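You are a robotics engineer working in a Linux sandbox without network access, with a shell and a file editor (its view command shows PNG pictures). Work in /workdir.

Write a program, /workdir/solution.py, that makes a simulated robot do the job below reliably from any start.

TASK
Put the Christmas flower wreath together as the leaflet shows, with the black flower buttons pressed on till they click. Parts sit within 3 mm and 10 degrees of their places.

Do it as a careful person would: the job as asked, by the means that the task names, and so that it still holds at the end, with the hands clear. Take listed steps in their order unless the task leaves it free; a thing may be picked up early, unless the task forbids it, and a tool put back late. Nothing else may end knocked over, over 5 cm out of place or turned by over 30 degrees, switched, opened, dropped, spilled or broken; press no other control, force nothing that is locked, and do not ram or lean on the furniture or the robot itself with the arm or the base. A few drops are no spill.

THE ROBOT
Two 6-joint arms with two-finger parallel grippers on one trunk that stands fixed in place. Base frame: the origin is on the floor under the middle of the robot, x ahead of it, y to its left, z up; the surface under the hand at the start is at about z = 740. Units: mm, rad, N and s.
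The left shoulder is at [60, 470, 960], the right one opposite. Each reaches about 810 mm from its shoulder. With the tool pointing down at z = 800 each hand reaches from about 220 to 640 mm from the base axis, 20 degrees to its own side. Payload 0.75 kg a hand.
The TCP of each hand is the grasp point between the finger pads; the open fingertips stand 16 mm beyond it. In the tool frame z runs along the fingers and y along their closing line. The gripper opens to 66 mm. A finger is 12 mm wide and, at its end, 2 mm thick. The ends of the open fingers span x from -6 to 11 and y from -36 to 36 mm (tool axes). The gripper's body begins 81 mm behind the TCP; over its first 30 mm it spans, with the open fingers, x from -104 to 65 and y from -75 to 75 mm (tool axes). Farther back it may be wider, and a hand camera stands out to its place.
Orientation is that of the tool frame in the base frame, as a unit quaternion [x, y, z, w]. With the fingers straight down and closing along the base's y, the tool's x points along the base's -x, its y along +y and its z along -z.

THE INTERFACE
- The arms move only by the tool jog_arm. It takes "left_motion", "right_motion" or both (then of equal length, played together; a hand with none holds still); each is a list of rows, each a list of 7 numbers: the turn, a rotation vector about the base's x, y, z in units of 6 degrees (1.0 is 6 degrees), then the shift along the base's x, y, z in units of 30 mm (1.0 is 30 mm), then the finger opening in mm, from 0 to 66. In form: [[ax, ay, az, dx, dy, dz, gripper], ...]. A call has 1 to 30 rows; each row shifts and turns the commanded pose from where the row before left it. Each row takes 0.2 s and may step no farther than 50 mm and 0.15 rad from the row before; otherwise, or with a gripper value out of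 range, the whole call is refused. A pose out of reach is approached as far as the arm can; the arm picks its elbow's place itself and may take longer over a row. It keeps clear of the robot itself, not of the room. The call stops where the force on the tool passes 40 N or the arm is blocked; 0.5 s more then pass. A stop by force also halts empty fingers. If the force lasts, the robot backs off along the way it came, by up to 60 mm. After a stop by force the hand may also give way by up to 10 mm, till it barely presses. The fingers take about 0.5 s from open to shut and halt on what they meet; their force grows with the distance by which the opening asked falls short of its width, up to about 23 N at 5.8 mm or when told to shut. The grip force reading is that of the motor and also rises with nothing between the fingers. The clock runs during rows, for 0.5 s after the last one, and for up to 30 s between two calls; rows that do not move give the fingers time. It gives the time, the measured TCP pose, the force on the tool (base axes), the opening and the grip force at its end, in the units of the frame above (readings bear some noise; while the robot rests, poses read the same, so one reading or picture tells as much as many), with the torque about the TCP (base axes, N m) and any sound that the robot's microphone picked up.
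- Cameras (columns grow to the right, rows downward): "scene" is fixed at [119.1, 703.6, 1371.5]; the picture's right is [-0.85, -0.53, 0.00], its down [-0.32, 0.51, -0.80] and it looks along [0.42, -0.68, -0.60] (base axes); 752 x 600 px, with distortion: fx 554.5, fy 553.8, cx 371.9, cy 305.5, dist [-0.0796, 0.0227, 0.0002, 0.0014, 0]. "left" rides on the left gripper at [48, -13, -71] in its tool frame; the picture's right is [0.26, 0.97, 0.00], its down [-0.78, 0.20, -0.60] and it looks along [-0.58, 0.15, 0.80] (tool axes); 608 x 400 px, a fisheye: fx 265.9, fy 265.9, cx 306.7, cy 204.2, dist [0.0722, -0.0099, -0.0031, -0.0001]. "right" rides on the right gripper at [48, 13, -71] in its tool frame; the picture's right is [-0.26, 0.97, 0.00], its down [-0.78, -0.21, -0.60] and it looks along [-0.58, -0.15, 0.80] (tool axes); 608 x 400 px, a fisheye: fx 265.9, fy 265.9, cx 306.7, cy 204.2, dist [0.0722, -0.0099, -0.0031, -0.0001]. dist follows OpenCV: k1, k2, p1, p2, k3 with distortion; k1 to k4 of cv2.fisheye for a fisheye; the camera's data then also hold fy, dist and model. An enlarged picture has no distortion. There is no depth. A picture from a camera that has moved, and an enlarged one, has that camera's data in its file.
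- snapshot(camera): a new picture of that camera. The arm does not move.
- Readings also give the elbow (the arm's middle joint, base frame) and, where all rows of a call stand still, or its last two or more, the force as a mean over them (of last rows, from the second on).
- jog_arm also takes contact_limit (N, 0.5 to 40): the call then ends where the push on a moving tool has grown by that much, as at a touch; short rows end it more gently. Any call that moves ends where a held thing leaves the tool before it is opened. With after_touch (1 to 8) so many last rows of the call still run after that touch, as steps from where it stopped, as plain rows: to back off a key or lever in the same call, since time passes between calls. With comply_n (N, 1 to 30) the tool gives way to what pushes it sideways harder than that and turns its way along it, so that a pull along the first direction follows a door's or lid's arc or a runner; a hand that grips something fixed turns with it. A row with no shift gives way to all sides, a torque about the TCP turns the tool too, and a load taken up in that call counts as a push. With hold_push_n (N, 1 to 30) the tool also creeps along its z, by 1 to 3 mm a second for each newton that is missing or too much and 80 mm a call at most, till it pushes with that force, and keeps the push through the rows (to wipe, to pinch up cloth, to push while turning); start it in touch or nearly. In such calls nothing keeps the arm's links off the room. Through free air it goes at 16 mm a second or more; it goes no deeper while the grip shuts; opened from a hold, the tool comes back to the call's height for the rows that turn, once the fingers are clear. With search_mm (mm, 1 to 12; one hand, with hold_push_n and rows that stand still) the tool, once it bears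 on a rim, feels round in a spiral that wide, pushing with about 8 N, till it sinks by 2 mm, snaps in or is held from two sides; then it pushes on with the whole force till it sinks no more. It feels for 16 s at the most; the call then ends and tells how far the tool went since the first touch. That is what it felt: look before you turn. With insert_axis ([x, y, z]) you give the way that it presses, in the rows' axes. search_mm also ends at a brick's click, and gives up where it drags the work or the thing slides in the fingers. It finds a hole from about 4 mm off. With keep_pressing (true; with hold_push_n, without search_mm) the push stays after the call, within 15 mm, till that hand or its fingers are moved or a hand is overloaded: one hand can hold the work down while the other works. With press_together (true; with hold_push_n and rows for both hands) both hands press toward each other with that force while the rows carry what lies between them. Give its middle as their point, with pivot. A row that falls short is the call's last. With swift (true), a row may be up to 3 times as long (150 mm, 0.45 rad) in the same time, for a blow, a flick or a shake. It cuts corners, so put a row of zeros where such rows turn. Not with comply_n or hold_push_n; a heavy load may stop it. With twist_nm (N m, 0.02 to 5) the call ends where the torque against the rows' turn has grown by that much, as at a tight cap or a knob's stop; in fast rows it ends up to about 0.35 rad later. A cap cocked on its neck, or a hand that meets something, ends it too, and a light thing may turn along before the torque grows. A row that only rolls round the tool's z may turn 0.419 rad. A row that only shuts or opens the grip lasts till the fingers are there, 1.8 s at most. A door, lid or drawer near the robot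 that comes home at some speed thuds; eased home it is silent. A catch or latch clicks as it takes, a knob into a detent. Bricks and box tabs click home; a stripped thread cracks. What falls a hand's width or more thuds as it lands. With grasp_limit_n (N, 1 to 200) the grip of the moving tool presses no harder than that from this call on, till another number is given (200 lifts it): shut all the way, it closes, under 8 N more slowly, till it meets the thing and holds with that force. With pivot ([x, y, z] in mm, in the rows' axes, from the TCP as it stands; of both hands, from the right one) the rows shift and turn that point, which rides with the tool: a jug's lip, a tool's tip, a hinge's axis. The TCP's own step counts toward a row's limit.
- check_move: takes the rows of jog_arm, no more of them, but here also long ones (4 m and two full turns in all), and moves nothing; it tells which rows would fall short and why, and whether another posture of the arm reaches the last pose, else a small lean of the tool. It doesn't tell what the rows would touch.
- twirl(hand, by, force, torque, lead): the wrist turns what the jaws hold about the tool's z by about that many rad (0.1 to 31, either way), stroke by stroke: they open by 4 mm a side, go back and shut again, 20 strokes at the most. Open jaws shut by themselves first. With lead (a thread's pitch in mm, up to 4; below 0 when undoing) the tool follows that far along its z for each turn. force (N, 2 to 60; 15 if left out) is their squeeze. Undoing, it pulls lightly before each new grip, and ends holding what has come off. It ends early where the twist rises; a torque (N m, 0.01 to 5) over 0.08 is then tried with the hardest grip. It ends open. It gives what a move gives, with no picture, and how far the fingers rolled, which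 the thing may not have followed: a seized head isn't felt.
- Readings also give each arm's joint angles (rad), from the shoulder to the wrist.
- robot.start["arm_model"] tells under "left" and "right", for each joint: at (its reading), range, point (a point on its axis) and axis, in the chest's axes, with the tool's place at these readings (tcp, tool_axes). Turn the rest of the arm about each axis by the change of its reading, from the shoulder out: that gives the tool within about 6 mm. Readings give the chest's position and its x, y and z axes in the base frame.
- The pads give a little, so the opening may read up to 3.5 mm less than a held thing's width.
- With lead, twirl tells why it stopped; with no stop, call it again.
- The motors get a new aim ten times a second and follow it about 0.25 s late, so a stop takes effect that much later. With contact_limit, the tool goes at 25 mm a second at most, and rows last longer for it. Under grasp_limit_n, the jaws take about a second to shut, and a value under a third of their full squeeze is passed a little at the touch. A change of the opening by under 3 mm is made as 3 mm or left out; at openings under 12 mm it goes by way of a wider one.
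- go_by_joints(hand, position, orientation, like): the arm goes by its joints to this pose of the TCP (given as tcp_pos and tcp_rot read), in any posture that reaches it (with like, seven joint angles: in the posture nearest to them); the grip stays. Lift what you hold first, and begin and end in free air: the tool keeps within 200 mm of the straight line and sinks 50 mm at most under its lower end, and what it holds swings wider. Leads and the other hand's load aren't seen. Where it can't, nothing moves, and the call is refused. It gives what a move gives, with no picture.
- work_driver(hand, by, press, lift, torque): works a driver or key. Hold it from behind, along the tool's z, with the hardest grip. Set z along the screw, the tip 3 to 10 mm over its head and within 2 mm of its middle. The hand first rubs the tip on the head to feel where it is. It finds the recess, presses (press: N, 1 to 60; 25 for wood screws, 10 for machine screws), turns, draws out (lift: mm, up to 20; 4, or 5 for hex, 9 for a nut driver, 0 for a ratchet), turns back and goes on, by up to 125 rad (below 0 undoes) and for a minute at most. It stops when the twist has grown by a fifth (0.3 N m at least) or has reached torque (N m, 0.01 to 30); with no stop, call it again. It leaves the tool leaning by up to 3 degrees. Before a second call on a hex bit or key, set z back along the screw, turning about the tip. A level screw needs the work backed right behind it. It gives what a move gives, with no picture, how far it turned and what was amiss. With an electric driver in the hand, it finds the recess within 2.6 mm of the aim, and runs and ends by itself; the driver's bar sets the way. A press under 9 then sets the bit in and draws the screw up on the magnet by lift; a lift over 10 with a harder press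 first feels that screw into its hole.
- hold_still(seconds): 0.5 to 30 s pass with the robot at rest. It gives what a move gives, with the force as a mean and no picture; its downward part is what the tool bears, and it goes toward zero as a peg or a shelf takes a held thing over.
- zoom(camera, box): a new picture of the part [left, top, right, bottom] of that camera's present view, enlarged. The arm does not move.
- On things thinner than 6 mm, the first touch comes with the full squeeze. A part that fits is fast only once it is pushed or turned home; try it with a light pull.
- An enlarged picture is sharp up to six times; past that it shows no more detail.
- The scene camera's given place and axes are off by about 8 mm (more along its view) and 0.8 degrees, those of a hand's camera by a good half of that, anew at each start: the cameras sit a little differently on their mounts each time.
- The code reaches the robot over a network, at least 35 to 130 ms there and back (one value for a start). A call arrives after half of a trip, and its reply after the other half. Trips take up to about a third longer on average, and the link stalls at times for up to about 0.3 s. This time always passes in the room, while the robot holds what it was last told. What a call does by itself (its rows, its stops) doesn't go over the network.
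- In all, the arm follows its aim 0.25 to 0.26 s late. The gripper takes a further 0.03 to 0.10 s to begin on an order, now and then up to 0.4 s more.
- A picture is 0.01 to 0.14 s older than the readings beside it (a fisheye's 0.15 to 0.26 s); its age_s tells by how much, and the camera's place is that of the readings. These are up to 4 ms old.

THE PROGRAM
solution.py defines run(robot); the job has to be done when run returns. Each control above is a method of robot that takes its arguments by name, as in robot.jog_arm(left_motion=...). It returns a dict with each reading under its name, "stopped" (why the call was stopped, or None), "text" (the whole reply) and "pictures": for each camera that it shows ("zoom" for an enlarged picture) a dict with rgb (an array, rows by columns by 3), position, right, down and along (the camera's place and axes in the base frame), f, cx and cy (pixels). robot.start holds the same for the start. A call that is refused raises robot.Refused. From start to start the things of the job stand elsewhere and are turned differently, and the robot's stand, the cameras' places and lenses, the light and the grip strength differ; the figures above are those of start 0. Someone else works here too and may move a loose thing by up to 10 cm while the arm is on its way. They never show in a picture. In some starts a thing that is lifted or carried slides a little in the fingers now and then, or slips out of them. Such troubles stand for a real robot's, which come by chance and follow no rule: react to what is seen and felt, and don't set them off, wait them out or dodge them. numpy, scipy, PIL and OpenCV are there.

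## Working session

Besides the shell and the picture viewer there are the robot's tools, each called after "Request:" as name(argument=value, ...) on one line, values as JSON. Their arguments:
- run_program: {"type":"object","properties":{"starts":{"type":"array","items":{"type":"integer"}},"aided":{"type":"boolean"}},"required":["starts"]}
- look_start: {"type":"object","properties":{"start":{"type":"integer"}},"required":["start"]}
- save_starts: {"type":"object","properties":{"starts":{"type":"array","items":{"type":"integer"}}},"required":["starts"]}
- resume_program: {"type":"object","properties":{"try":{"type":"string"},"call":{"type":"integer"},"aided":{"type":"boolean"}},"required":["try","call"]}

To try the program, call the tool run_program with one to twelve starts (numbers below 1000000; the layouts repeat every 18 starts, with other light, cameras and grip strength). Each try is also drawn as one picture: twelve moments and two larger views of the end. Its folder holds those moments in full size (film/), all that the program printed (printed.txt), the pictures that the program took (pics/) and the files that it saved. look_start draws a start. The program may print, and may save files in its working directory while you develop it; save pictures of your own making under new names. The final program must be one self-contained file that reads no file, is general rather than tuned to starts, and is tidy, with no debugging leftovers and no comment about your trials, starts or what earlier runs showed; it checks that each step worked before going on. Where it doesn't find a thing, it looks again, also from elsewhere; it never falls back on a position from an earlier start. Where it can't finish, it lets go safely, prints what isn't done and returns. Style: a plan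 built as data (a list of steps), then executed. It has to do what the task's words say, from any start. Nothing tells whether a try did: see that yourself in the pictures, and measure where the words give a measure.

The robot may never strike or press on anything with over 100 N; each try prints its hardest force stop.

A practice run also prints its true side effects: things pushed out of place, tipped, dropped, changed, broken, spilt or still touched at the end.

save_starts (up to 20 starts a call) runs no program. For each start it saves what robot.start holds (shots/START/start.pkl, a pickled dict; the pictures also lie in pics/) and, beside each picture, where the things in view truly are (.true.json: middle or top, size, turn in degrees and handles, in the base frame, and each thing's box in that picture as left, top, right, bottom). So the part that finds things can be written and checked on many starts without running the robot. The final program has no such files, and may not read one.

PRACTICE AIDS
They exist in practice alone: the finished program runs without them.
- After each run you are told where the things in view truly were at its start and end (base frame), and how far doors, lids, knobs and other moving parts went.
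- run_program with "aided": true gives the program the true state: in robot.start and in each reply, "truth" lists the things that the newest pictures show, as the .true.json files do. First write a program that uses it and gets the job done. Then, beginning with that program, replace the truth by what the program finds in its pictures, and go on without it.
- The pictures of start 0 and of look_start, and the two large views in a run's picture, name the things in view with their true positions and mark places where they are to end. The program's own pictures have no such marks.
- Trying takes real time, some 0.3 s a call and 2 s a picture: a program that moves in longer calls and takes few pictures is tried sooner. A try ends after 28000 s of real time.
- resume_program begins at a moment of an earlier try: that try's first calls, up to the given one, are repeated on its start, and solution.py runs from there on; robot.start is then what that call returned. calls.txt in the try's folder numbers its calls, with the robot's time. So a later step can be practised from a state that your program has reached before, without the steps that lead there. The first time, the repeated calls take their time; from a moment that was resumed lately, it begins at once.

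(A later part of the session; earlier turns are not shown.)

```bash
cd /workdir; cat src/50_arm.py
```

```text
# ---------------------------------------------------------------- the arms

TIPS = frame(np.diag([-1.0, 1.0, -1.0]), (4.5, 0, 16))      # the hand's frame in the tool's
WRIST = np.array([4.5, 0, 216.0])                           # the wrist's middle in the hand's frame
FINE_REACH, FULL_REACH, ARM_LENGTH = 576.0, 588.0, 606.0    # from the shoulder to the wrist
FARTHEST = 720.0                                            # from the shoulder to a part, with a leaning hand
ROLL_LIMIT = radians(157)
OPEN, SHUT = 66.0, 0.0
RUN_UP = np.array([0, 0, 28, 0.03, 0.010, 0])               # outward, sideways, up, and the turns about these
MOST_MISS = np.array([6, 6, 6, 0.04, 0.04, 0.04])


class Level:
    """Learns, over the postures of an arm, how far the hand's read tilt and height are off."""

    def __init__(self):
        self.postures, self.errors, self.noise = np.zeros((0, 12)), np.zeros((0, 3)), np.zeros(0)
        self.weights = self.errors

    @staticmethod
    def posture(T):
        return np.r_[T[:3, 3] / 250, T[:3, :2].ravel() / 3, T[:3, 2] / 0.7]

    def likeness(self, postures):
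        distance = ((postures[:, None] - self.postures) ** 2).sum(2)
        return 0.06 ** 2 + 0.015 ** 2 * np.exp(-distance / 2) + 0.004 ** 2 * np.exp(-distance * 8)

    def learn(self, T, error, noise):
        self.postures = np.r_[self.postures[-199:], [self.posture(T)]]
        self.errors, self.noise = np.r_[self.errors[-199:], [error]], np.r_[self.noise[-199:], noise]
        self.weights = np.linalg.solve(self.likeness(self.postures) + np.diag(self.noise ** 2), self.errors)

    def error(self, T):
        return self.likeness(self.posture(T)[None])[0] @ self.weights


class Arm:
    """One arm with its camera. Poses are those of the hand's frame, with the level set right."""

    JOINTS = [0, 1, 3, 4, 5, 6]

    def __init__(self, robot, side):
        self.robot, self.side = robot, side
        start = robot.start
        model = start["arm_model"][side]
        chest = frame(np.transpose(start["chest axes"]), start["chest position"])
        axes = np.array(model["axis"])[self.JOINTS] @ chest[:3, :3].T
        self.axes = axes / norm(axes, axis=1)[:, None]
        self.pivots = apply(chest, np.array(model["point"])[self.JOINTS])
        self.zero = np.array(model["at"])[self.JOINTS]
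        tool = frame(Rotation.from_matrix(np.transpose(model["tool_axes"])).as_matrix(), model["tcp"])
        self.home = chest @ tool @ TIPS
        self.shoulder = np.r_[self.pivots[0, :2], self.pivots[1, 2]]
        self.rest = pose(300, self.shoulder[1], 985)
        self.level, self.twist, self.sounds = Level(), 0.0, []
        self.take(start)
        self.aim = self.reading
        self.sides, self.miss = np.zeros(6), np.zeros(6)
        self.opening = OPEN
        self.lens = self.mount = None

    def take(self, reply):
        self.reply = reply
        turn = Rotation.from_quat(reply[self.side + "_tcp_rot"]).as_matrix()
        self.reading = frame(turn, reply[self.side + "_tcp_pos"]) @ TIPS
        self.joints = self.solve(self.reading, np.array(reply[self.side + "_joint angles"])[self.JOINTS])
        self.gap = reply[self.side + "_finger_gap"]
        self.sounds += re.findall("snap|click|pop", str(reply.get("heard")))
        if reply.get("heard"): note('HEARD',reply["heard"])  #DEV

    # Kinematics

    def forward(self, joints):
        """The hand's pose and its change with each joint."""
        T, axes, pivots = np.eye(4), [], []
        for axis, pivot, angle in zip(self.axes, self.pivots, joints - self.zero):
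            axes.append(T[:3, :3] @ axis)
            pivots.append(apply(T, pivot))
            R = rot(axis * angle)
            T = T @ frame(R, pivot - R @ pivot)
        T = T @ self.home
        return T, np.c_[np.cross(axes, T[:3, 3] - pivots), axes].T

    def solve(self, goal, joints):
        for _ in range(30):
            T, J = self.forward(joints)
            step = np.linalg.lstsq(J, offset(goal, T), rcond=1e-7)[0]
            joints = joints + step / max(1, abs(step).max() / 0.3)
            if abs(step).max() < 1e-4:
                break
        return joints

    def bearing(self, place):
        return np.arctan2(place[..., 1] - self.shoulder[1], place[..., 0] - self.shoulder[0])

    def roll(self, T):
        return wrap(heading(T) - self.bearing(T[:3, 3]))

    def stretch(self, T):
        return norm(apply(self.as_read(T), WRIST) - self.shoulder)

    def wrist(self, T):
        """How far the hand is bent down from the line of the forearm, how far in all, and its roll."""
        x, y, z = wrist = apply(T, WRIST) - self.shoulder
        slope = np.arctan2(z, np.hypot(x, y)) - np.arccos(min(norm(wrist) / ARM_LENGTH, 1))
        R = inv(pose(yaw=np.arctan2(y, x), pitch=-slope - pi / 2)) @ T
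        bend = np.arccos(np.clip(R[2, 2], -1, 1))
        return bend * np.cos(np.arctan2(R[1, 2], R[0, 2])), bend, np.arctan2(R[2, 1], -R[2, 0])

    def winding(self, T):
        return max(abs(self.wrist(T)[2]), abs(self.roll(T)))

    def reaches(self, T, limit=FULL_REACH):
        down, bend, _ = self.wrist(T)
        return 230 < self.stretch(T) < limit and down > 0.25 and bend < 2.1 and self.winding(T) < ROLL_LIMIT

    def correction(self, reading):
        tilt_x, tilt_y, height = self.level.error(reading)
        tilt = rot(UP * self.bearing(reading[:3, 3])) @ (tilt_x, tilt_y, 0)
        return np.r_[UP * height, rotvec(rot(UP * self.twist) @ rot(tilt))]

    def as_read(self, T):
        return moved(T, -self.correction(moved(T, -self.correction(T))))

    @property
    def pose(self):
        return moved(self.reading, self.correction(self.reading))

    # Moving

    def sweep(self, start, goal, pace):
        """Poses from start to goal, in steps of pace mm, swinging about the shoulder."""
        def polar(T):
            return np.r_[norm(T[:2, 3] - self.shoulder[:2]), self.bearing(T[:3, 3]), T[2, 3],
                         self.roll(T), lean(T)]
        a, b = polar(start), polar(goal)
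        turn = norm(np.r_[b[1] - a[1] + b[3] - a[3], b[4:] - a[4:]])
        count = int(max(norm(goal[:3, 3] - start[:3, 3]) / pace, turn / min(0.12, pace / 100))) + 1
        return [frame(rot(p[4:]) @ rot(UP * (p[1] + p[3])), np.r_[self.shoulder[:2] + p[0] * unit(p[1]), p[2]])
                for p in np.linspace(a, b, count + 1)[1:]]

    def lead(self, joints):
        """How far each joint's aim has to lie beyond the joint, against its sag and friction."""
        sag = np.array([-1, max(-15.5 - 24 * joints[1], -29), -6, 0, 0, 0])
        friction = np.array([2.8, 14.7 + 9.5 * joints[1], 6.5, 2.7, 3.3, 3])
        return (sag + self.sides * friction) / 1000

    def jog(self, aims, rest=0, **options):
        """Sends aims, then rest still rows. Tells whether they all ran."""
        rows = []
        for aim in aims:
            step = offset(aim @ inv(TIPS), self.aim @ inv(TIPS))
            parts = int(max(norm(step[:3]) / 48, norm(step[3:]) / 0.145)) + 1
            rows += [np.r_[step[3:] / radians(6), step[:3] / 30] / parts] * parts
            self.aim = aim
        rows = [[*map(float, row), float(self.opening)] for row in rows + [np.zeros(6)] * rest]
        for first in range(0, len(rows), 30):
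            self.take(self.robot.jog_arm(**{self.side + "_motion": rows[first:first + 30]}, **options))
            if self.reply["stopped"] or any("out of reach" in key for key in self.reply):
                self.lose_aim()
                return False
        return True

    def lose_aim(self):
        self.sides = np.zeros(6)
        self.aim = self.forward(self.joints + self.lead(self.joints))[0]

    def renew_aim(self):
        """In free air: sends the aim as an absolute pose, since rows and stops let it drift."""
        tool = self.aim @ inv(TIPS)
        try:
            self.take(self.robot.go_by_joints(
                hand=self.side, position=tool[:3, 3].tolist(), like=list(self.reply[self.side + "_joint angles"]),
                orientation=Rotation.from_matrix(tool[:3, :3]).as_quat().tolist()))
        except self.robot.Refused:
            return
        if self.reply["stopped"]:
            self.lose_aim()

    def trace(self, readings):
        """Drives the hand through read poses, one a row, leading each joint the way it turns."""
        aims, last = [], self.joints
        for T in readings:
            joints = self.solve(T, last)
            self.sides = np.where(abs(joints - last) > 3e-4, np.sign(joints - last), self.sides)
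            aims.append(self.forward(joints + self.lead(joints))[0])
            last = joints
        return self.jog(aims, rest=1)

    def move(self, *goals, pace=25):
        stops = [self.reading, *map(self.as_read, goals)]
        return self.trace([T for a, b in zip(stops, stops[1:]) for T in self.sweep(a, b, pace)])

    def land(self, goal, tolerance, point=(0, 0, 0)):
        """Comes straight down on a pose until a point of the hand is within the tolerance.

        The joints stick and jump on small corrections, so each try is a new, eased descent in
        which the hand also rights itself and all joints keep sliding. A hand that ends short of its
        goal, and no lower for a deeper aim, bears on something and is not pressed any harder.
        """
        at = pose(*point)
        wanted = self.as_read(goal) @ at
        radial = np.kron(np.eye(2), rot(UP * self.bearing(wanted[:3, 3])))
        tries = []
        for attempt in range(5):
            aim = moved(wanted, -radial @ self.miss)
            descent = [moved(aim, radial @ RUN_UP * k) @ inv(at) for k in (1, 1, 0.72, 0.46, 0.25, 0.1, 0.02, 0)]
            if not self.trace(self.sweep(self.reading, descent[0], 20) + descent[1:]):
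                raise Trouble("the hand was stopped on its way down")
            error = offset(self.reading @ at, wanted)
            note('land',(radial.T@error)*[1,1,1,1e3,1e3,1e3],self.miss*[1,1,1,1e3,1e3,1e3])  #DEV
            sag, short = self.miss[2], error[2]
            lighter = [other for other, height in tries if other < sag - 1.1 and abs(short - height) < 0.4]
            bears = short > 1.5 and bool(lighter)
            tries.append((sag, short))
            self.miss += 0.4 * radial.T @ np.clip(error, -MOST_MISS, MOST_MISS)
            self.miss = np.clip(self.miss, -MOST_MISS, MOST_MISS)
            if bears:
                wanted, self.miss[2], tries = raised(wanted, short + 0.3), min(lighter), []
                note('bears',short)  #DEV
            if attempt and short > (3.8 if bears else 5.5):
                raise Trouble("the hand does not get down far enough")
            if norm(error[:2]) < tolerance and abs(short) < 0.5 + tolerance and norm(error[3:]) < 0.025:
                return

    def sink(self, depth, first, step):
        """Goes on straight down, in steps, until it has gone that deep or the hand stays behind."""
        aim, top = self.aim, self.reading[2, 3]
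        for sunk in np.linspace(min(first, depth), depth, max(int((depth - first) / step) + 2, 1)):
            free = self.jog([raised(aim, -z) for z in np.linspace(aim[2, 3] - self.aim[2, 3], sunk, 4)[1:]], rest=1)
            note('sink',sunk,self.reading[2,3]-top+sunk)  #DEV
            if not free or self.reading[2, 3] > top - sunk + 4:
                return

    def push(self, depth):
        """Lowers the aim, which presses on what the hand bears on. Gives the force read upward."""
        self.jog([raised(self.aim, -depth)], rest=1)
        return self.reply[self.side + "_wrist_force"][2]

    def grip(self, opening):
        self.opening = opening
        self.jog([], rest=3)

    # Looking

    def look(self, at=None, radius=None):
        """A new picture: the whole view, or that around a point enlarged."""
        if at is None:
            picture = self.robot.snapshot(camera=self.side)["pictures"][self.side]
        else:
            self.lens.T = self.pose @ self.mount
            half = np.clip(self.lens.f * radius / norm(at - self.lens.T[:3, 3]), 35, 170)
            size = np.array(self.lens.mask.shape[::-1])
            middle = np.clip(self.lens.project(np.asarray(at)), half, size - half)
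            box = np.r_[middle - half, middle + half].tolist()
            picture = self.robot.zoom(camera=self.side, box=box)["pictures"]["zoom"]
        return View(picture, self.pose @ self.mount).without(finger_bodies(self.gap), self.pose)

    def calibrate(self):
        """Finds where the camera sits on the hand, from the open fingers in its picture."""
        self.grip(OPEN)
        picture = self.robot.snapshot(camera=self.side)["pictures"][self.side]
        axes = Rotation.from_matrix(np.c_[picture["right"], picture["down"], picture["along"]])
        self.lens = View(picture, inv(self.reading) @ frame(axes.as_matrix(), picture["position"]))
        found = best(fit(lambda eye: finger_edges(self.gap, eye), pose(x, y), self.lens, (4, 3, 2) + FINE,
                         (8, 8, 8, 0.008, 0.008, 0.008)) for x in (-6, 0, 6) for y in (-4, 4))
        self.mount = inv(found.T) @ self.lens.T
        return found.quality

    def learn_level(self, found, height, view):
        """Learns from a thing that lies level at a known height; gives its pose anew."""
        before, tilt = self.pose, -lean(found.T)
        level = moved(before, np.r_[0, 0, 0, tilt]) @ inv(before) @ found.T
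        error = self.level.error(self.reading) + np.r_[
            (rot(-UP * (self.bearing(before[:3, 3]) + self.twist)) @ tilt)[:2], height - level[2, 3]]
        self.level.learn(self.reading, error, 0.002 + max(found.doubt[3:5]))
        change = self.pose @ inv(before)
        view.T = change @ view.T
        return change @ found.T

    def learn_twist(self, sightings):
        """Learns how far the read heading is off, from (hand, ring) places of a ring at rest."""
        hands, rings = (np.array(sightings) @ (1, 1j)).T
        arms, scatter = rings - hands - np.mean(rings - hands), rings - rings.mean()
        twist = -(scatter * arms.conj()).imag.sum() / ((abs(arms) ** 2).sum() + 50 ** 2)
        note('twist',np.degrees(self.twist),np.degrees(twist),abs(scatter + 1j * twist * arms))  #DEV
        if abs(scatter + 1j * twist * arms).max() < 8:
            self.twist += twist

    def vantage(self, place, distance):
        """A hand pose from which the camera looks at a place as steeply as the arm allows."""
        yaw = self.bearing(place)
        for slant in radians(np.arange(0, 60, 5)):
            T = pose(yaw=yaw, pitch=radians(17) - slant)
            eye = place + distance * np.r_[-np.sin(slant) * unit(yaw), np.cos(slant)]
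            T[:3, 3] = eye - T[:3, :3] @ (-43.5, 0, 87)
            if self.stretch(T) < FINE_REACH:
                return T
        return self.vantage(place - np.r_[40 * unit(yaw), 0], distance)


def hand_points(opening):
    """Points on the fingers, the camera and the underside of the gripper's body."""
    fingers = [finger_point(opening, side, far, outer, height) for side in (1, -1) for far in (0, 1)
               for outer in (0, 1) for height in (0, 6, 14, 25, 40, 55, 70)]
    knuckles = [(-23, side * (opening / 2 + y), 58) for side in (1, -1) for y in (7, 17, 28)]
    camera = [(x, y, 74) for x in (-66, -50, -34) for y in range(-32, 33, 16)]
    body = [(x, y, 95) for x in range(-60, 109, 21) for y in range(-75, 76, 25)]
    return np.vstack([fingers, knuckles, camera, body])


def clearance(points, posts):
    """The least distance from points to upright cylinders (x, y, radius, top)."""
    posts = np.reshape(posts, (-1, 4))
    beside = norm(points[:, None, :2] - posts[:, :2], axis=2) - posts[:, 2]
    return np.maximum(beside, points[:, 2:] - posts[:, 3]).min(initial=100)
```

```bash
cd /workdir; sed -n 1,430p src/70_job.py
```

```text
# ---------------------------------------------------------------- the job

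@dataclass(frozen=True, eq=False)
class Step:
    kind: Kind
    seat: np.ndarray        # the part's pose on the ring
    entry: float            # height of the peg or cup that it goes over
    colour: str = None


def on_pegs(kind, height, turn=0.0, colours=(None,) * 4):
    return [Step(kind, pose(yaw=k * pi / 2) @ pose(RING_MIDDLE, 0, height, turn), PEG_HEIGHT, colour)
            for k, colour in enumerate(colours)]


def on_cups(kind, height):
    return [Step(kind, pose(yaw=(k + 0.5) * pi / 2) @ pose(RING_MIDDLE, 0, height), CUP_HEIGHT) for k in range(4)]


# The leaflet's stages in their order; pegs count anticlockwise from the bow.
PLAN = [
    on_pegs(LEAF, 0, radians(50)),
    on_pegs(FLOWER, 8, colours=("pink", "orange", "teal", "yellow")),
    on_pegs(BUTTON, 16),
    on_cups(COLLAR, 0),
    on_cups(CANDLE, 0),
]
SIDE = {LEAF: "left", FLOWER: "left", BUTTON: "left", COLLAR: "right", CANDLE: "right"}
LOOKOUTS = {
    "left": [(430, 380), (570, 300), (540, 120), (340, 200), (520, 560), (330, 540), (680, 200), (680, 450), (400, 0)],
    "right": [(400, -270), (520, -230), (470, -480), (340, -120), (560, -50), (320, -420), (660, -300), (400, 0)],
}
RING_LOOKOUTS = [(460, 20), (350, 100), (540, 100), (520, -100), (350, -80)]
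PITCH_RANGE = radians([-42, 33])    # of a hand close above the table
MEETING = (380, 0, 1100)            # where one hand passes a part to the other
NUDGES = [(0, 0), (0, 0), (1.3, 0), (-1.3, 0), (0, 1), (0, -1)]     # of the aim, try by try, to put a part on
PATIENCE = 16                       # rounds of work that may pass without a part going on


class Bench:
    """Both arms, the wreath and the loose parts as last seen."""

    def __init__(self, robot):
        self.robot = robot
        self.arms = {side: Arm(robot, side) for side in ("left", "right")}
        self.arm = None
        self.wreath, self.parts = Wreath(), []
        self.held = None        # the part in the hand, with its pose in the hand's frame
        self.leaflets = {}      # as each arm sees it
        self.rubble = []        # low things around the part that is being picked
        self.grasp = None       # the hand's pose for the grip that is under way
        self.setbacks = []      # such poses of grips that went wrong
        self.stray = None       # where a part has last been dropped or set down
        self.doubted = []       # steps whose parts did not show when they were to be covered
        self.redone = []        # steps whose parts were found out of place afterwards

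    @contextmanager
    def noting_setback(self):
        """Remembers the grip that is under way if it goes wrong, so that another one is tried."""
        try:
            yield
        except Trouble:
            self.setbacks.append(self.grasp)
            raise

    # Getting about

    def obstacles(self, but=None):
        posts = [post for part in self.parts if part is not but for post in part.kind.posts(part.T)]
        if self.arm in self.leaflets:
            posts += self.leaflets[self.arm].posts()
        return posts + ([] if self.wreath.T is None else self.wreath.posts(self.wreath.T))

    def travel(self, goal):
        """Goes to a pose by way of the lowest height that clears everything."""
        arm, start = self.arm, self.arm.pose
        points = hand_points(arm.opening)
        if self.held:
            points = np.vstack([points] + [apply(self.held.T, body[::5]) for body in self.held.kind.bodies()])
        posts = [post for post in self.obstacles() if post[3] > TABLE + 60]
        hang = -min(apply(T, points)[:, 2].min() - T[2, 3] for T in (start, goal))
        for height in TABLE + hang + np.array([55, 80, 100, 125, 160]):
            a, b = (raised(T, max(height - T[2, 3], 0)) for T in (start, goal))
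            if min(clearance(apply(T, points), posts) for T in arm.sweep(a, b, 20)) > 18:
                break
        if not arm.move(a, b, goal):
            dropped = self.held and "left the tool" in str(arm.reply["stopped"])
            raise Trouble(f"the {self.held.kind.name} has slipped out" if dropped else "the arm was stopped on its way")
        arm.renew_aim()

    def park(self):
        self.travel(self.arm.rest)

    def use(self, arm):
        if arm is not self.arm:
            self.park()
            self.arm = arm
            self.find_ring()

    def view_of(self, place, distance=340):
        """A picture of a place, from farther off where the hand needs the room."""
        for extra in range(0, 101, 20):
            goal = self.arm.vantage(np.r_[place[:2], TABLE], distance + extra)
            if clearance(apply(goal, hand_points(OPEN)), self.obstacles()) > 25:
                break
        self.travel(goal)
        return self.past_held(self.arm.look())

    def past_held(self, view):
        return view.without(self.held.kind.bodies(), self.arm.pose @ self.held.T) if self.held else view

    def prepare(self):
        for arm in self.arms.values():
            self.arm = arm
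            for y in (arm.shoulder[1], 0.6 * arm.shoulder[1], 0.3 * arm.shoulder[1]):
                self.travel(pose(330, y, 985))
                if arm.calibrate() > 0.7:
                    break
            else:
                raise Trouble(f"the {arm.side} camera does not show the fingers")
            self.park()
        self.find_ring()
        for side in ("right", "left"):
            self.use(self.arms[side])
            self.leaflets[self.arm] = Leaflet([self.view_of(self.wreath.T[:2, 3] + (90, y)) for y in (-60, 60)])
            self.restock()

    # The ring

    def note_ring(self, found, view):
        self.wreath.T = self.arm.learn_level(found, RING_TOP, view)

    def find_ring(self):
        """Finds the ring from high up; the first time, also its bow."""
        known = self.wreath.T is not None
        places = [self.wreath.T[:2, 3], *RING_LOOKOUTS] if known else RING_LOOKOUTS
        for place in places:
            view = self.view_of(place)
            found = self.wreath.search(view, place, 200)
            if not found:
                continue
            turn = bow_turn(view, found.T)
            if known or turn is not None:
                found.T = found.T @ (np.eye(4) if turn is None else turn)
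                self.note_ring(found, view)
                return view
        raise Trouble("the ring is not to be seen")

    def see_ring(self, view, doubt):
        """Follows the ring in a close view; tells how far it lay from where it was expected."""
        before = self.wreath.T
        found = self.wreath.track(view, doubt)
        if not found:
            return np.inf
        self.note_ring(found, view)
        return apart(before, self.wreath.T)

    def sight_ring(self, places):
        """Looks at places around the ring. Yields each view that shows it, with the hand's and the ring's pose."""
        for place in places:
            view = self.view_of(place, 360)
            found = self.wreath.search(view, self.wreath.T[:2, 3], 120)
            if found:
                self.note_ring(found, view)
                yield view, self.arm.pose, self.wreath.T

    def survey_floor(self):
        """Maps the bare table around the ring from several sides."""
        arm, wreath = self.arm, self.wreath
        centre = wreath.T[:2, 3]
        sides = (130, 2 * pi / 3), (200, 0.3), (130, -2 * pi / 3), (60, pi)
        sights = list(self.sight_ring(centre - r * unit(arm.bearing(centre) + angle) for r, angle in sides))
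        if len(sights) < 2:
            raise Trouble("the table around the ring is not to be seen")
        before = arm.pose
        arm.learn_twist([(hand[:2, 3], ring[:2, 3]) for _, hand, ring in sights])
        wreath.T = arm.pose @ inv(before) @ wreath.T
        level = pose(*wreath.T[:2, 3], RING_TOP, heading(wreath.T))
        floor = Floor(level[:2, 3])
        floor.trust(flat(level), RING_OUTER + 22)
        floor.trust(flat(level @ pose(130)), 50)
        for extra in range(3, -1, -1):
            for view, _, ring in sights:
                view.T = level @ inv(ring) @ view.T
                floor.add(view.without(wreath.bodies(), level))
            spot = floor.blind_spot(230)
            if spot is None or not extra:
                break
            note('blind',spot)  #DEV
            sights = self.sight_ring([spot])
        floor.close()
        dev_floor(floor,level)  #DEV
        return floor

    def slide_ring(self, grip, slide):
        """Takes the band between the fingers and slides the ring over the table."""
        arm, wreath = self.arm, self.wreath
        arm.opening, self.grasp = OPEN, wreath.T @ grip
        self.travel(raised(self.grasp, 55))
        if self.see_ring(arm.look(), 8) > 20 or not arm.reaches(wreath.T @ grip):
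            raise Trouble("the ring has been moved")
        arm.land(wreath.T @ grip, 2)
        arm.grip(SHUT)
        note('band gap',arm.gap)  #DEV
        if abs(arm.gap - BAND_GAP) > 3.5:
            raise Trouble("the fingers missed the ring")
        start, (x, y, turn) = upright(wreath.T), slide
        pieces = int(max(np.hypot(x, y) / 70, abs(turn) / radians(25))) + 1
        lag = np.zeros(6)
        for piece in range(pieces + 1):
            hold = inv(upright(wreath.T)) @ arm.pose
            marks = [start @ pose(k * x, k * y, 0.5, k * turn)
                     for k in np.minimum((piece + np.array([0.33, 0.67, 1])) / pieces, 1)]
            path = [moved(mark @ hold, lag) for mark in marks]
            if not all(map(arm.reaches, path)) or abs(wrap(heading(hold) - heading(grip))) > radians(18):
                break
            arm.move(*path, pace=12)
            wreath.T = arm.pose @ inv(hold)
            note('slid',ps(wreath.T),ps(marks[-1])[[0,1,5]],arm.gap)  #DEV
            found = wreath.track(arm.look(), 8)
            if not found:
                break
            wreath.T = found.T
            lag[:2] = np.clip(lag[:2] + 0.7 * offset(marks[-1], wreath.T)[:2], -6, 6)
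            if piece == pieces - 1 and apart(marks[-1], wreath.T) < 3:
                break
        self.let_go(OPEN, 55)
        if self.see_ring(arm.look(), 8) == np.inf:
            self.find_ring()

    def distance_to(self, step):
        return norm((self.wreath.T @ step.seat)[:2, 3] - self.arm.shoulder[:2])

    def slants_for(self, step):
        """The two least slants of the hand with which the arm reaches a seat."""
        return [slant for slant in step.kind.slants if self.distance_to(step) < seat_reach(slant) + 12][:2]

    def bring_ring(self, steps):
        """Slides and turns the ring until the arm reaches as many of the seats as it can."""
        arm, floor = self.arm, self.survey_floor()
        arms = sorted(self.arms.values(), key=lambda other: other is not arm)
        seats, reach = [step.seat for step in steps], seat_reach(steps[0].kind.slants[0])
        for _ in range(6):
            plan = plan_slide(floor, self.wreath, arms, seats, reach, self.setbacks)
            if plan is None:
                break
            mover, grip, slide = plan
            self.use(mover)
            with self.noting_setback():
                self.slide_ring(grip, slide)
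            self.use(arm)

    def next_seat(self, steps):
        """The step to do next, with its seat brought within reach.

        A candle keeps the hand from the band beside it, so all cups are brought near beforehand
        where that can be done, and the farthest is filled first.
        """
        kind = steps[0].kind

        def handy():
            return [step for step in steps if kind.slants[0] in self.slants_for(step)]

        if len(handy()) < (len(steps) if kind is CANDLE else 1):
            self.bring_ring(steps)
        steps = [step for step in steps if self.slants_for(step)]
        if not steps:
            raise Trouble("the ring cannot be brought within reach")
        return (max if kind is CANDLE else min)(steps, key=self.distance_to)

    # Loose parts

    def sight_parts(self, view, kind, place, half, z, askew, lenient=False):
        """The loose parts of a kind around a place; askew: also such as have fallen."""
        count = 30 if kind is BUTTON else 8
        parts = find_parts(view, kind, place, half, z, count, askew, lenient)
        if askew and kind is CANDLE:
            for T in [part.T for part in parts] + [self.wreath.T @ s.seat for s in self.wreath.done if s.kind is kind]:
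                view = view.without(kind.bodies(), T)
            parts += fallen_candles(view.without([BOW], self.wreath.T), place, half)
        return [part for part in parts if not self.is_on_wreath(part, view)]

    def take_stock(self, place, kinds, distance=340, askew=False):
        arm, leaflet = self.arm, self.leaflets[self.arm]
        view = self.view_of(place, distance).without(leaflet.bodies(), leaflet.T)
        for kind in kinds:
            for part in self.sight_parts(view, kind, place, 260, kind.rests[0], askew):
                if norm(part.T[:2, 3] - arm.shoulder[:2]) < FARTHEST:
                    part.side = arm.side
                    if any(step.colour == part.colour for step in self.wreath.done):
                        part.colour = None
                    self.parts = [p for p in self.parts if p.kind is not kind or apart(p.T, part.T) > 22] + [part]

    def restock(self):
        """Looks anew at the parts on this arm's side."""
        side = self.arm.side
        kinds = {step.kind for stage in PLAN for step in stage if step not in self.wreath.done}
        self.parts = [part for part in self.parts if part.side != side]
        for place in LOOKOUTS[side][:2]:
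            self.take_stock(place, [kind for kind in SIDE if kind in kinds and SIDE[kind] == side])

    def is_on_wreath(self, part, view):
        """Whether what was seen is a mounted part, or a cup that looks like a button."""
        kind, eye = part.kind, view.T[:3, 3]
        steps = self.wreath.done + on_cups(CANDLE, 0) if kind is BUTTON else [
            step for step in self.wreath.done if step.kind is kind]
        sight = (kind.middle(part.T) - eye) / norm(kind.middle(part.T) - eye)
        return any(norm(np.cross(kind.middle(self.wreath.T @ step.seat) - eye, sight)) < 20 for step in steps)

    def loose(self, steps):
        return [p for p in self.parts if any(p.kind is s.kind and p.colour in (None, s.colour) for s in steps)]

    def source(self, steps):
        """The loose part to take next for one of the steps; the arms look about where none is known."""
        kind = steps[0].kind
        for side in sorted(LOOKOUTS, key=lambda side: side != SIDE[kind]):
            for place in LOOKOUTS[side]:
                if not self.loose(steps):
                    self.use(self.arms[side])
                    self.take_stock(place, [kind], askew=True)
        if not self.loose(steps):
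            raise Trouble(f"no loose {kind.name} is to be seen")

        def rank(part):
            near = self.arms[part.side].shoulder[:2] if self.stray is None else self.stray
            in_the_way = apart(part.T, self.wreath.T) < RING_OUTER + kind.radius
            return self.setbacks_with(part) - 3 * in_the_way, norm(part.T[:2, 3] - near)
        return min(self.loose(steps), key=rank)

    def setbacks_with(self, part):
        return sum(apart(pose(*part.kind.middle(part.T)), grasp) < 35 for grasp in self.setbacks)

    def strain(self, T, points, posts, taking):
        """How awkward a hand pose is: infinite where it is out of reach, collides or has failed twice."""
        arm, now = self.arm, self.arm.pose
        if not arm.reaches(T, FULL_REACH - 4):
            return np.inf
        room = clearance(apply(T, points), posts[norm(posts[:, :2] - T[:2, 3], axis=1) < 220])
        turning = abs(arm.roll(T)) + 6 * norm(lean(T)) + 2 * norm(offset(T, now)[3:]) * (apart(T, now) < 60)
        stretching = max(0, arm.stretch(T) - 545) / 12 + 8 * max(0, 0.6 - arm.wrist(T)[0])
        tried = taking * sum(apart(T, grasp) < 12 and norm(offset(T, grasp)[3:]) < 0.2 for grasp in self.setbacks)
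        return np.inf if room < -1 or tried > 1 else 2 * max(0, 6 - room) + turning + stretching + 4 * tried

    def best_pose(self, poses, opening, but=None):
        """Of several hand poses the least awkward one, with its strain; but: the part to be taken."""
        points, posts = hand_points(opening), np.array(self.obstacles(but) + (self.rubble if but else []))
        strains = [self.strain(T, points, posts, bool(but)) for T in poses]
        return poses[np.argmin(strains)], min(strains)

    def best_grip(self, part, slants):
        """A hand pose on a part, the pitch to set it down with if it has to be laid anew, and the strain."""
        for rank, (grips, pitch) in enumerate(grip_choices(part, slants)):
            hand, strain = self.best_pose(grips, opening_for(part.kind), part)
            if strain < np.inf:
                return hand, pitch, strain + 5 * rank
        return None, None, 1000

    def choose_grip(self, part, slants):
        hand, pitch, _ = self.best_grip(part, slants)
        note('pose cost',_,pitch)  #DEV
        self.grasp = pose(*part.kind.middle(part.T)) if hand is None else hand
        if hand is None:
            raise Trouble(f"the {part.kind.name} is out of reach")
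        return hand, pitch

    def close_view(self, kind, T):
        return self.arm.look(kind.middle(T), 20) if kind is BUTTON else self.arm.look()

    def see_part(self, part):
        """Finds a part anew near its last place, and what lies around it."""
        arm, kind, view = self.arm, part.kind, self.arm.look()
        place = kind.middle(part.T)
        for askew, z in product((False, True), (place[2] - kind.height / 2, *kind.rests)):
            near = self.sight_parts(view, kind, place, 25, z, askew, lenient=askew)
            if near:
                break
        else:
            raise Trouble(f"the {kind.name} is not where it was")
        nearest = min(near, key=lambda other: norm(kind.middle(other.T)[:2] - place[:2]))
        T, part.colour = nearest.T, nearest.colour
        if kind is BUTTON:
            found = button_pose(self.close_view(kind, T), kind.middle(T))
        else:
            leaning = [kind.tilted(T, np.r_[0.22 * u, 0]) for u in unit(np.arange(6) * pi / 3)]
            found = refit_or(kind, T, leaning, view, 6, whole=T[2, 2] < 0.7)
        note('see',ps(found.T),found.quality,found.doubt)  #DEV
        if found.quality < kind.least:
            raise Trouble(f"what looked like a {kind.name} is none")
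        on_stand = kind is not BUTTON and abs(found.T[2, 3] - kind.rests[0]) < 6 and norm(lean(found.T)) < 0.06
        if on_stand and kind.symmetry:
            found.T = arm.learn_level(found, STAND, view)
        part.T = kind.settled(found.T)
        if not on_stand:
            points = grid(kind.middle(part.T), kind.width / 2 + 28, kind.middle(part.T)[2] - 4, 0.8)
            around = view.without([body * (1.1, 1.1, 1) for body in kind.bodies()], part.T)
            self.rubble = [(x, y, 0, z + 5) for x, y, z in points[clutter(around, points, sharp=True)[1]][::3]]

    def see_held(self, view, whole=True):
        """Measures how the held part sits in the hand, where it may have slid or turned."""
        arm, held, kind = self.arm, self.held, self.held.kind
        if kind is BUTTON:
            view = self.close_view(BUTTON, arm.pose @ held.T)
        slid = [arm.pose @ pose(x, 0, z, pitch=pitch) @ held.T
                for x, z in ((0, 0), (0, -6), (5, -3), (-5, -3)) for pitch in (0, -0.25, 0.25)]
        found = refit_or(kind, arm.pose @ held.T, slid, view, 2, whole)
        note('held',ps(inv(arm.pose)@found.T),found.quality,'gap',arm.gap)  #DEV
        if found.quality < kind.least or arm.gap < 5:
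            raise Trouble(f"the {kind.name} is not in the hand")
        held.T = inv(arm.pose) @ found.T

    def pick(self, part, step):
        """Picks a part up for a step. Gives the pitch to set it down with, if it has to be laid anew."""
        arm, kind, slants = self.arm, part.kind, self.slants_for(step)
        arm.opening, self.rubble = OPEN, []
        hand, pitch = self.choose_grip(part, slants)

        def hover():
            rise = kind.middle(part.T)[2] + kind.height / 2 + kind.hover - hand[2, 3]
            back = hand @ pose(z=rise / hand[2, 2])
            return back if arm.reaches(back) else raised(hand, rise)

        for _ in range(3):
            self.travel(hover())
            self.see_part(part)
            if part.colour not in (None, step.colour):
                raise Trouble(f"what looked like the {step.colour} flower is {part.colour}")
            hand, pitch = self.choose_grip(part, slants)
            if apart(hover(), arm.pose) < 14 and norm(offset(hand, arm.pose)[3:]) < 0.4:
                break
```

```bash
cd /workdir; sed -n 430,830p src/70_job.py
```

```text
                break
        grip, arm.opening = inv(part.T) @ hand, opening_for(kind)
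        for _ in range(3):
            arm.land(part.T @ grip, 1.2)
            beside = [pose(*2.5 * u) @ part.T for u in unit(np.arange(6) * pi / 3)]
            found = refit_or(kind, part.T, beside, self.close_view(kind, part.T), 3, whole=part.T[2, 2] < 0.7)
            error = offset(found.T @ grip, arm.pose)
            note('at grip',error[:3],np.degrees(error[3:]),found.quality)  #DEV
            if found.quality < kind.least * 0.9:
                if self.setbacks_with(part):
                    break       # it may be hidden from here: the grip will tell
                raise Trouble(f"the {kind.name} is not between the fingers")
            part.T = kind.settled(found.T)
            if norm(error[:2]) < 2 and abs(error[2]) < 1.5:
                break
        arm.grip(SHUT)
        note('gap',arm.gap)  #DEV
        if not kind.is_gripped(arm.gap):
            raise Trouble(f"the fingers missed the {kind.name}")
        self.parts.remove(part)
        self.held = Part(kind, inv(arm.pose) @ part.T, part.colour)
        arm.move(raised(arm.pose, 20), raised(arm.pose, 35), pace=8)
        return pitch

    def let_go(self, opening, rise):
        self.arm.grip(opening)
        self.held = None
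        self.arm.move(raised(self.arm.pose, rise), pace=12)

    def free_spot(self):
        """A bare place on the table, on the outer side of this arm's board."""
        outward = np.sign(self.arm.shoulder[1])
        floor = Floor((440, outward * 580))
        for x in (570, 460, 350):
            floor.add(self.view_of((x, outward * 580), 300))
        floor.close()
        spots = np.add.outer(np.arange(370, 521, 10), 1j * outward * np.arange(400, 671, 10)).ravel()
        worth = np.minimum(floor.room(spots), 80) - abs(spots - complex(420, outward * 520)) / 10
        dev_floor(floor,None)  #DEV
        note('spot',spots[worth.argmax()],floor.room(spots)[worth.argmax()])  #DEV
        return np.array([spots[worth.argmax()].real, spots[worth.argmax()].imag])

    def set_down(self, pitch=None):
        """Puts the held part on the table with the hand at that pitch, or else upright."""
        arm, held, kind = self.arm, self.held, self.held.kind
        spot = self.free_spot()
        if pitch is None:
            pitch = -np.arctan2(held.T[0, 2], held.T[2, 2])
            pitch = pitch if kind is CANDLE else np.clip(wrap(pitch, pi), *PITCH_RANGE)
        tilted = pose(pitch=pitch) @ held.T
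        middle, bottom = kind.middle(tilted), apply(tilted, np.vstack(kind.bodies()))[:, 2].min()
        hands = [pose(*spot, TABLE, k * pi / 12) @ pose(-middle[0], -middle[1], -bottom, 0, pitch) for k in range(24)]
        self.rubble, self.setbacks = [], []
        strains = [self.best_pose([hand], OPEN)[1] for hand in hands]
        if min(strains) == np.inf:
            raise Trouble(f"there is no room to set the {kind.name} down")
        rests = [Part(kind, kind.settled(hand @ held.T, pi), held.colour, arm.side) for hand in hands]
        k = np.argmin([strain + self.best_grip(rest, kind.slants)[2] for strain, rest in zip(strains, rests)])
        hand = hands[k]
        note('set down',np.degrees(pitch),ps(hand),ps(rests[k].T))  #DEV
        self.travel(raised(hand, 40))
        arm.land(raised(hand, 8), 2)
        arm.sink(24, 6, 2)
        arm.push(-4)
        self.parts.append(rests[k])
        self.stray = spot
        self.let_go(opening_for(kind), kind.height + 25)

    def meet(self, taker, grip):
        """Closes a hand in on the part that the other one holds out, and grips it.

        Gives the part as that hand holds it, or None.
        """
        kind, T, miss = self.held.kind, self.arm.pose @ self.held.T, np.zeros(6)
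        taker.opening, part = OPEN, None
        for distance in (110, 50, 22, 0):
            aim = moved(T @ grip @ pose(z=distance), -miss)
            if not taker.move(aim, pace=12 if part else 25):
                return None
            miss, view = offset(taker.pose, aim), taker.look()
            if not part:
                level = copy.copy(view)
                level.T = inv(T) @ view.T
                part = next((p for z in (0, -25, 25) for p in find_parts(level, kind, (0, 0), 60, z, 3, True)), None)
                if not part:
                    return None
                T = T @ min((part.T @ turn for turn in kind.turns()), key=lambda T: abs(heading(T)))
            found = refit(kind, T, view, 6, tilt=0.06)
            note('meet',distance,miss[:3],np.degrees(miss[3:]),ps(inv(found.T@grip)@taker.pose),found.quality)  #DEV
            if found.quality < kind.least:
                return None
            T = found.T
        part.T = inv(taker.pose) @ T
        taker.grip(SHUT)
        note('gap',taker.gap)  #DEV
        return part if kind.is_gripped(taker.gap) else None

    def turn_over(self):
        """Passes a flat part to the other hand, which takes it by its face and sets it down."""
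        giver, held, kind = self.arm, self.held, self.held.kind
        taker = next(arm for arm in self.arms.values() if arm is not giver)
        tips = np.array([(0, kind.width / 2, 0), (0, -kind.width / 2, 0)])
        grips = [turn @ grip @ pose(kind.aside, 0, -3) for turn in kind.turns() for grip in kind.grips]
        grips = [grip for grip in grips if norm(apply(held.T @ grip, tips)[:, None] - tips, axis=2).min() > 17]
        level = pose(*MEETING, np.sign(giver.shoulder[1]) * pi / 2, pi / 2)
        offers = [level @ pose(yaw=k * pi / 12) for k in range(24)]
        _, k, j = min((max(giver.winding(offer), taker.winding(offer @ held.T @ grip)), k, j)
                      for k, offer in enumerate(offers) for j, grip in enumerate(grips))
        self.travel(offers[k])
        taken = self.meet(taker, grips[j])
        idle = giver if taken else taker
        idle.grip(OPEN)
        idle.move(idle.pose @ pose(z=80), idle.rest)
        if not taken:
            raise Trouble(f"the {kind.name} was not passed on")
        self.arm, self.held = taker, taken
        self.find_ring()
        self.set_down()

    # Mounting

    def hand_at(self, step):
        """The hand's poses that put the held part on a seat."""
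        return [self.wreath.T @ step.seat @ turn @ inv(self.held.T) for turn in step.kind.turns()]

    def observe(self, doubt, whole=True):
        """Measures the held part and the ring. Gives the view, if the ring is where it was expected."""
        view = self.arm.look()
        self.see_held(view, whole)
        view = self.past_held(view)
        return view if self.see_ring(view, doubt) < 15 else None

    def observe_seat(self, step, doubt):
        """Observes from above a seat, and makes sure that the part which is to be covered is still there."""
        view = self.observe(doubt)
        for base in self.wreath.uncovered() if view else ():
            if apart(base.seat, step.seat) < 1 and self.doubted.count(base) < 2:
                if not self.is_seated(base, view, half_hidden=True):
                    self.doubted.append(base)
                    raise Trouble(f"the {base.kind.name} does not show under the {step.kind.name}")
        return view

    def insert(self, step, nudge):
        """Lines the held part up over its seat and lowers it. Tells whether it has gone on."""
        arm, kind = self.arm, step.kind
        rise = step.entry - step.seat[2, 3]

        def goal():
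            return min(self.hand_at(step), key=lambda T: norm(offset(T, arm.pose)[3:])) @ pose(*nudge)

        def misfit():
            error = offset(arm.pose @ self.held.T, goal() @ self.held.T)
            note('misfit',rot(-UP*heading(arm.pose))@error[:3],np.degrees(error[3:]))  #DEV
            return error

        for attempt in range(4):
            arm.land(raised(goal(), rise + 4), 0.6, self.held.T[:3, 3])
            if not self.observe_seat(step, 1):
                return False
            error = misfit()
            if norm(error[:2]) < 0.8 + 0.2 * attempt and norm(error[3:]) < 0.04:
                break
        else:
            return False
        arm.sounds.clear()
        arm.sink(error[2] + (-2 if kind is BUTTON else 2), 9, 6)
        self.observe(1, whole=False)
        error = misfit()
        if norm(error[:2]) < 3 and error[2] < 5.5:
            return True
        arm.move(raised(goal(), rise + 8), pace=6)
        return False

    def place(self, step):
        """Puts the held part on its seat, lets go of it and checks that it sits."""
        kind = step.kind
        for attempt, nudge in enumerate(NUDGES):
            hand, strain = self.best_pose(self.hand_at(step), kind.width + 8)
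            if strain == np.inf:
                raise Trouble("the seat is out of reach")
            self.travel(raised(hand, step.entry - step.seat[2, 3] + 32 + 25 * (attempt % 3)))
            if not self.observe_seat(step, 6):
                self.find_ring()
            elif self.insert(step, nudge):
                break
        else:
            raise Trouble(f"the {kind.name} does not go on")
        if kind is BUTTON:
            self.press(26)
        self.let_go(kind.width + 10, max(35, kind.height - kind.grips[0][2, 3] + 12))
        if kind is BUTTON:
            self.click_home(step)
        self.check(step)

    def has_clicked(self):
        return self.arm.sounds[-1:] not in ([], ["pop"])

    def press(self, most):
        """Presses down harder and harder, up to a force, until it clicks; then takes the push back."""
        arm, depth = self.arm, 0
        while depth < 60 and not self.has_clicked():
            force = arm.push(2.5)
            depth += 2.5
            note('push',depth,force,ps(arm.pose))  #DEV
            if force > most or arm.reply["stopped"]:
                break
        if not arm.reply["stopped"]:
            arm.push(-depth)

    def click_home(self, step):
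        """Presses with shut fingertips on a button that sits on its peg and has not clicked."""
        arm = self.arm
        for _ in range(3):
            if self.has_clicked():
                return
            arm.grip(SHUT)
            self.see_ring(arm.look(), 1.5)
            top = apply(self.wreath.T @ step.seat, UP * (BUTTON.height + 6))
            arm.land(pose(*top, heading(arm.pose)), 0.8)
            self.press(34)
            self.let_go(opening_for(BUTTON), 30)

    def is_seated(self, step, view, half_hidden=False):
        kind, seat = step.kind, self.wreath.T @ step.seat
        found = refit(kind, seat, view, 3)
        error = offset(found.T, seat)
        note('CHECK',step.kind.name,ps(inv(seat)@found.T),found.quality,round(found.support))  #DEV
        quality, support = (0.3, 10) if half_hidden else (kind.least, 30)
        seen = found.quality > quality and found.support > support
        sunk = abs(error[2]) < (6.5 if kind is CANDLE else 2.8)
        return seen and sunk and norm(error[:2]) < 2.8 and norm(error[3:]) < radians(8)

    def inspect(self, step):
        """Looks closely at a seat, if need be from several sides, for its part sitting there."""
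        for shift in (0, 40, -40):
            seat = (self.wreath.T @ step.seat)[:2, 3]
            view = self.view_of(seat + shift * unit(self.arm.bearing(seat) + 2), 205)
            if self.see_ring(view, 6) == np.inf:
                self.find_ring()
            elif self.is_seated(step, view):
                return True
        return False

    def take_back(self, step):
        self.wreath.done.remove(step)
        self.stray = (self.wreath.T @ step.seat)[:2, 3]
        raise Trouble(f"the {step.kind.name} does not sit in its place")

    def check(self, step):
        """Counts a step as done if its part has clicked home, or is seen to sit in its place."""
        self.wreath.done.append(step)
        if step.kind is BUTTON:
            seated = self.has_clicked()
        else:
            view = self.arm.look()
            seated = self.see_ring(view, 1.5) < np.inf and self.is_seated(step, view) or self.inspect(step)
        if not seated:
            self.take_back(step)
        self.stray, self.setbacks = None, []

    def review(self):
        """Makes sure that the parts which lie open on the wreath still sit in their places."""
        steps = [step for step in self.wreath.uncovered() if step.kind is not BUTTON and self.redone.count(step) < 2]
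        if not steps:
            return
        view = self.view_of(self.wreath.T[:2, 3], 250)
        if self.see_ring(view, 8) == np.inf:
            view = self.find_ring()
        note('REVIEW')  #DEV
        for step in [step for step in steps if not self.is_seated(step, view)]:
            if not self.inspect(step):
                self.redone.append(step)
                self.take_back(step)

    # The course of the work

    def advance(self, todo):
        """Mounts one of the parts that are still to go on, or lays it better for that."""
        self.use(self.arms[self.source(todo).side])
        step = self.next_seat([step for step in todo if any(p.side == self.arm.side for p in self.loose([step]))])
        note('STEP',step.kind.name,step.colour,ps(step.seat),self.distance_to(step))  #DEV
        part = self.source([step])
        with self.noting_setback():
            pitch = self.pick(part, step)
        if pitch is not None:
            self.set_down(pitch)
        elif part.face_down:
            self.turn_over()
        else:
            self.place(step)

    def empty_hand(self):
        arm = self.arm
        if self.held and arm.gap > 5:
            arm.move(raised(arm.pose, 40), pace=8)
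            try:
                self.set_down()
            except Trouble as trouble:
                note('TROUBLE in set_down',trouble)  #DEV
                if arm.gap > 5:
                    arm.sink(arm.pose[2, 3] - TABLE, 5, 5)
        if self.held:
            self.stray = arm.pose[:2, 3]
        self.let_go(min(max(arm.opening, arm.gap + 14), OPEN), 40 * (arm.pose[2, 3] < TABLE + 120))

    def recover(self, kind):
        """After a setback: frees the hand and looks at everything anew."""
        self.empty_hand()
        self.find_ring()
        self.restock()
        if self.stray is not None:
            self.take_stock(self.stray, [kind], 260, askew=True)
        self.review()

    def withdraw(self):
        """Leaves both hands empty and clear of the work."""
        try:
            self.empty_hand()
            self.park()
        except (Trouble, self.robot.Refused) as trouble:
            print(f"The {self.arm.side} arm is not parked, because {trouble}.")

    def due(self, plan):
        """The steps still to do in the first stage that is not complete."""
        missing = ([step for step in stage if step not in self.wreath.done] for stage in plan)
        return next(filter(None, missing), [])

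    def work_through(self, plan):
        most, idle, trouble = 0, 0, None
        while todo := self.due(plan):
            if idle == PATIENCE:
                raise trouble or Trouble(f"the {todo[0].kind.name} will not stand up")
            try:
                if trouble:
                    self.recover(todo[0].kind)
                trouble = None
                self.advance(todo)
                if all(step in self.wreath.done for step in todo):
                    self.review()
            except Trouble as setback:
                note('TROUBLE',setback)  #DEV
                print(f"Setback: {setback}.")
                trouble = setback
            idle = 0 if len(self.wreath.done) > most else idle + 1
            most = max(most, len(self.wreath.done))


def grip_choices(part, slants):
    """Sets of hand poses on a part, the best first, each with the pitch to set the part down with.

    A pitch of None means that the part can be taken on from that grip. A part that is far off or
    hemmed in is first brought to a free spot. A round one that lies, or stands on its head, is
    tipped up a quarter turn at a time.
    """
    kind = part.kind
    T, slants = (raised(kind.turned_over(part.T), -0.5), (0,)) if part.face_down else (part.T, slants)

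    def standing(*pitches):
        return [T @ turn @ grip @ pose(z=6, pitch=pitch) @ pose(z=-6)
                for turn in kind.turns() for grip in kind.grips for pitch in pitches]

    def tipped(yaws, pitch):
        waist = apply(T, UP * max(6, kind.grips[0][2, 3]))
        return [pose(*waist, yaw, radians(pitch)) @ pose(z=6 - kind.radius) for yaw in yaws]

    if kind.symmetry or T[2, 2] > 0.7:
        yield standing(*-radians(slants)), None
        yield [hand @ pose(x) for hand in standing(0) for x in {-kind.aside, kind.aside}], 0
        for pitch in radians([-15, -30, -42]):
            yield standing(pitch), pitch
        return
    head = np.arctan2(T[1, 2], T[0, 2])
    fore, back = ([head], [head + pi]) if T[2, 2] > -0.7 else [np.arange(24) * pi / 12] * 2
    for taken, left in kind.tips:
        yield tipped(fore if taken > left else back, taken), radians(left)
    for pitch in (0, -15, 15, -30, 30, -42):
        yield tipped([*fore, *back], pitch), radians(pitch)


def seat_reach(slant):
    return 548 + WRIST[2] * np.sin(radians(slant))


def opening_for(kind):
    return min(kind.width + (12 if kind is BUTTON else 16), OPEN)


def run(robot):
    bench = Bench(robot)
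    try:
        bench.prepare()
        bench.work_through(PLAN)
    except (Trouble, robot.Refused) as trouble:
        print(f"Stopped, because {trouble}.")
    bench.withdraw()
    missing = [step for stage in PLAN for step in stage if step not in bench.wreath.done]
    for step in missing:
        print(f"Not mounted: {step.colour or 'a'} {step.kind.name}")
    if not missing:
        print("The wreath is complete.")
```

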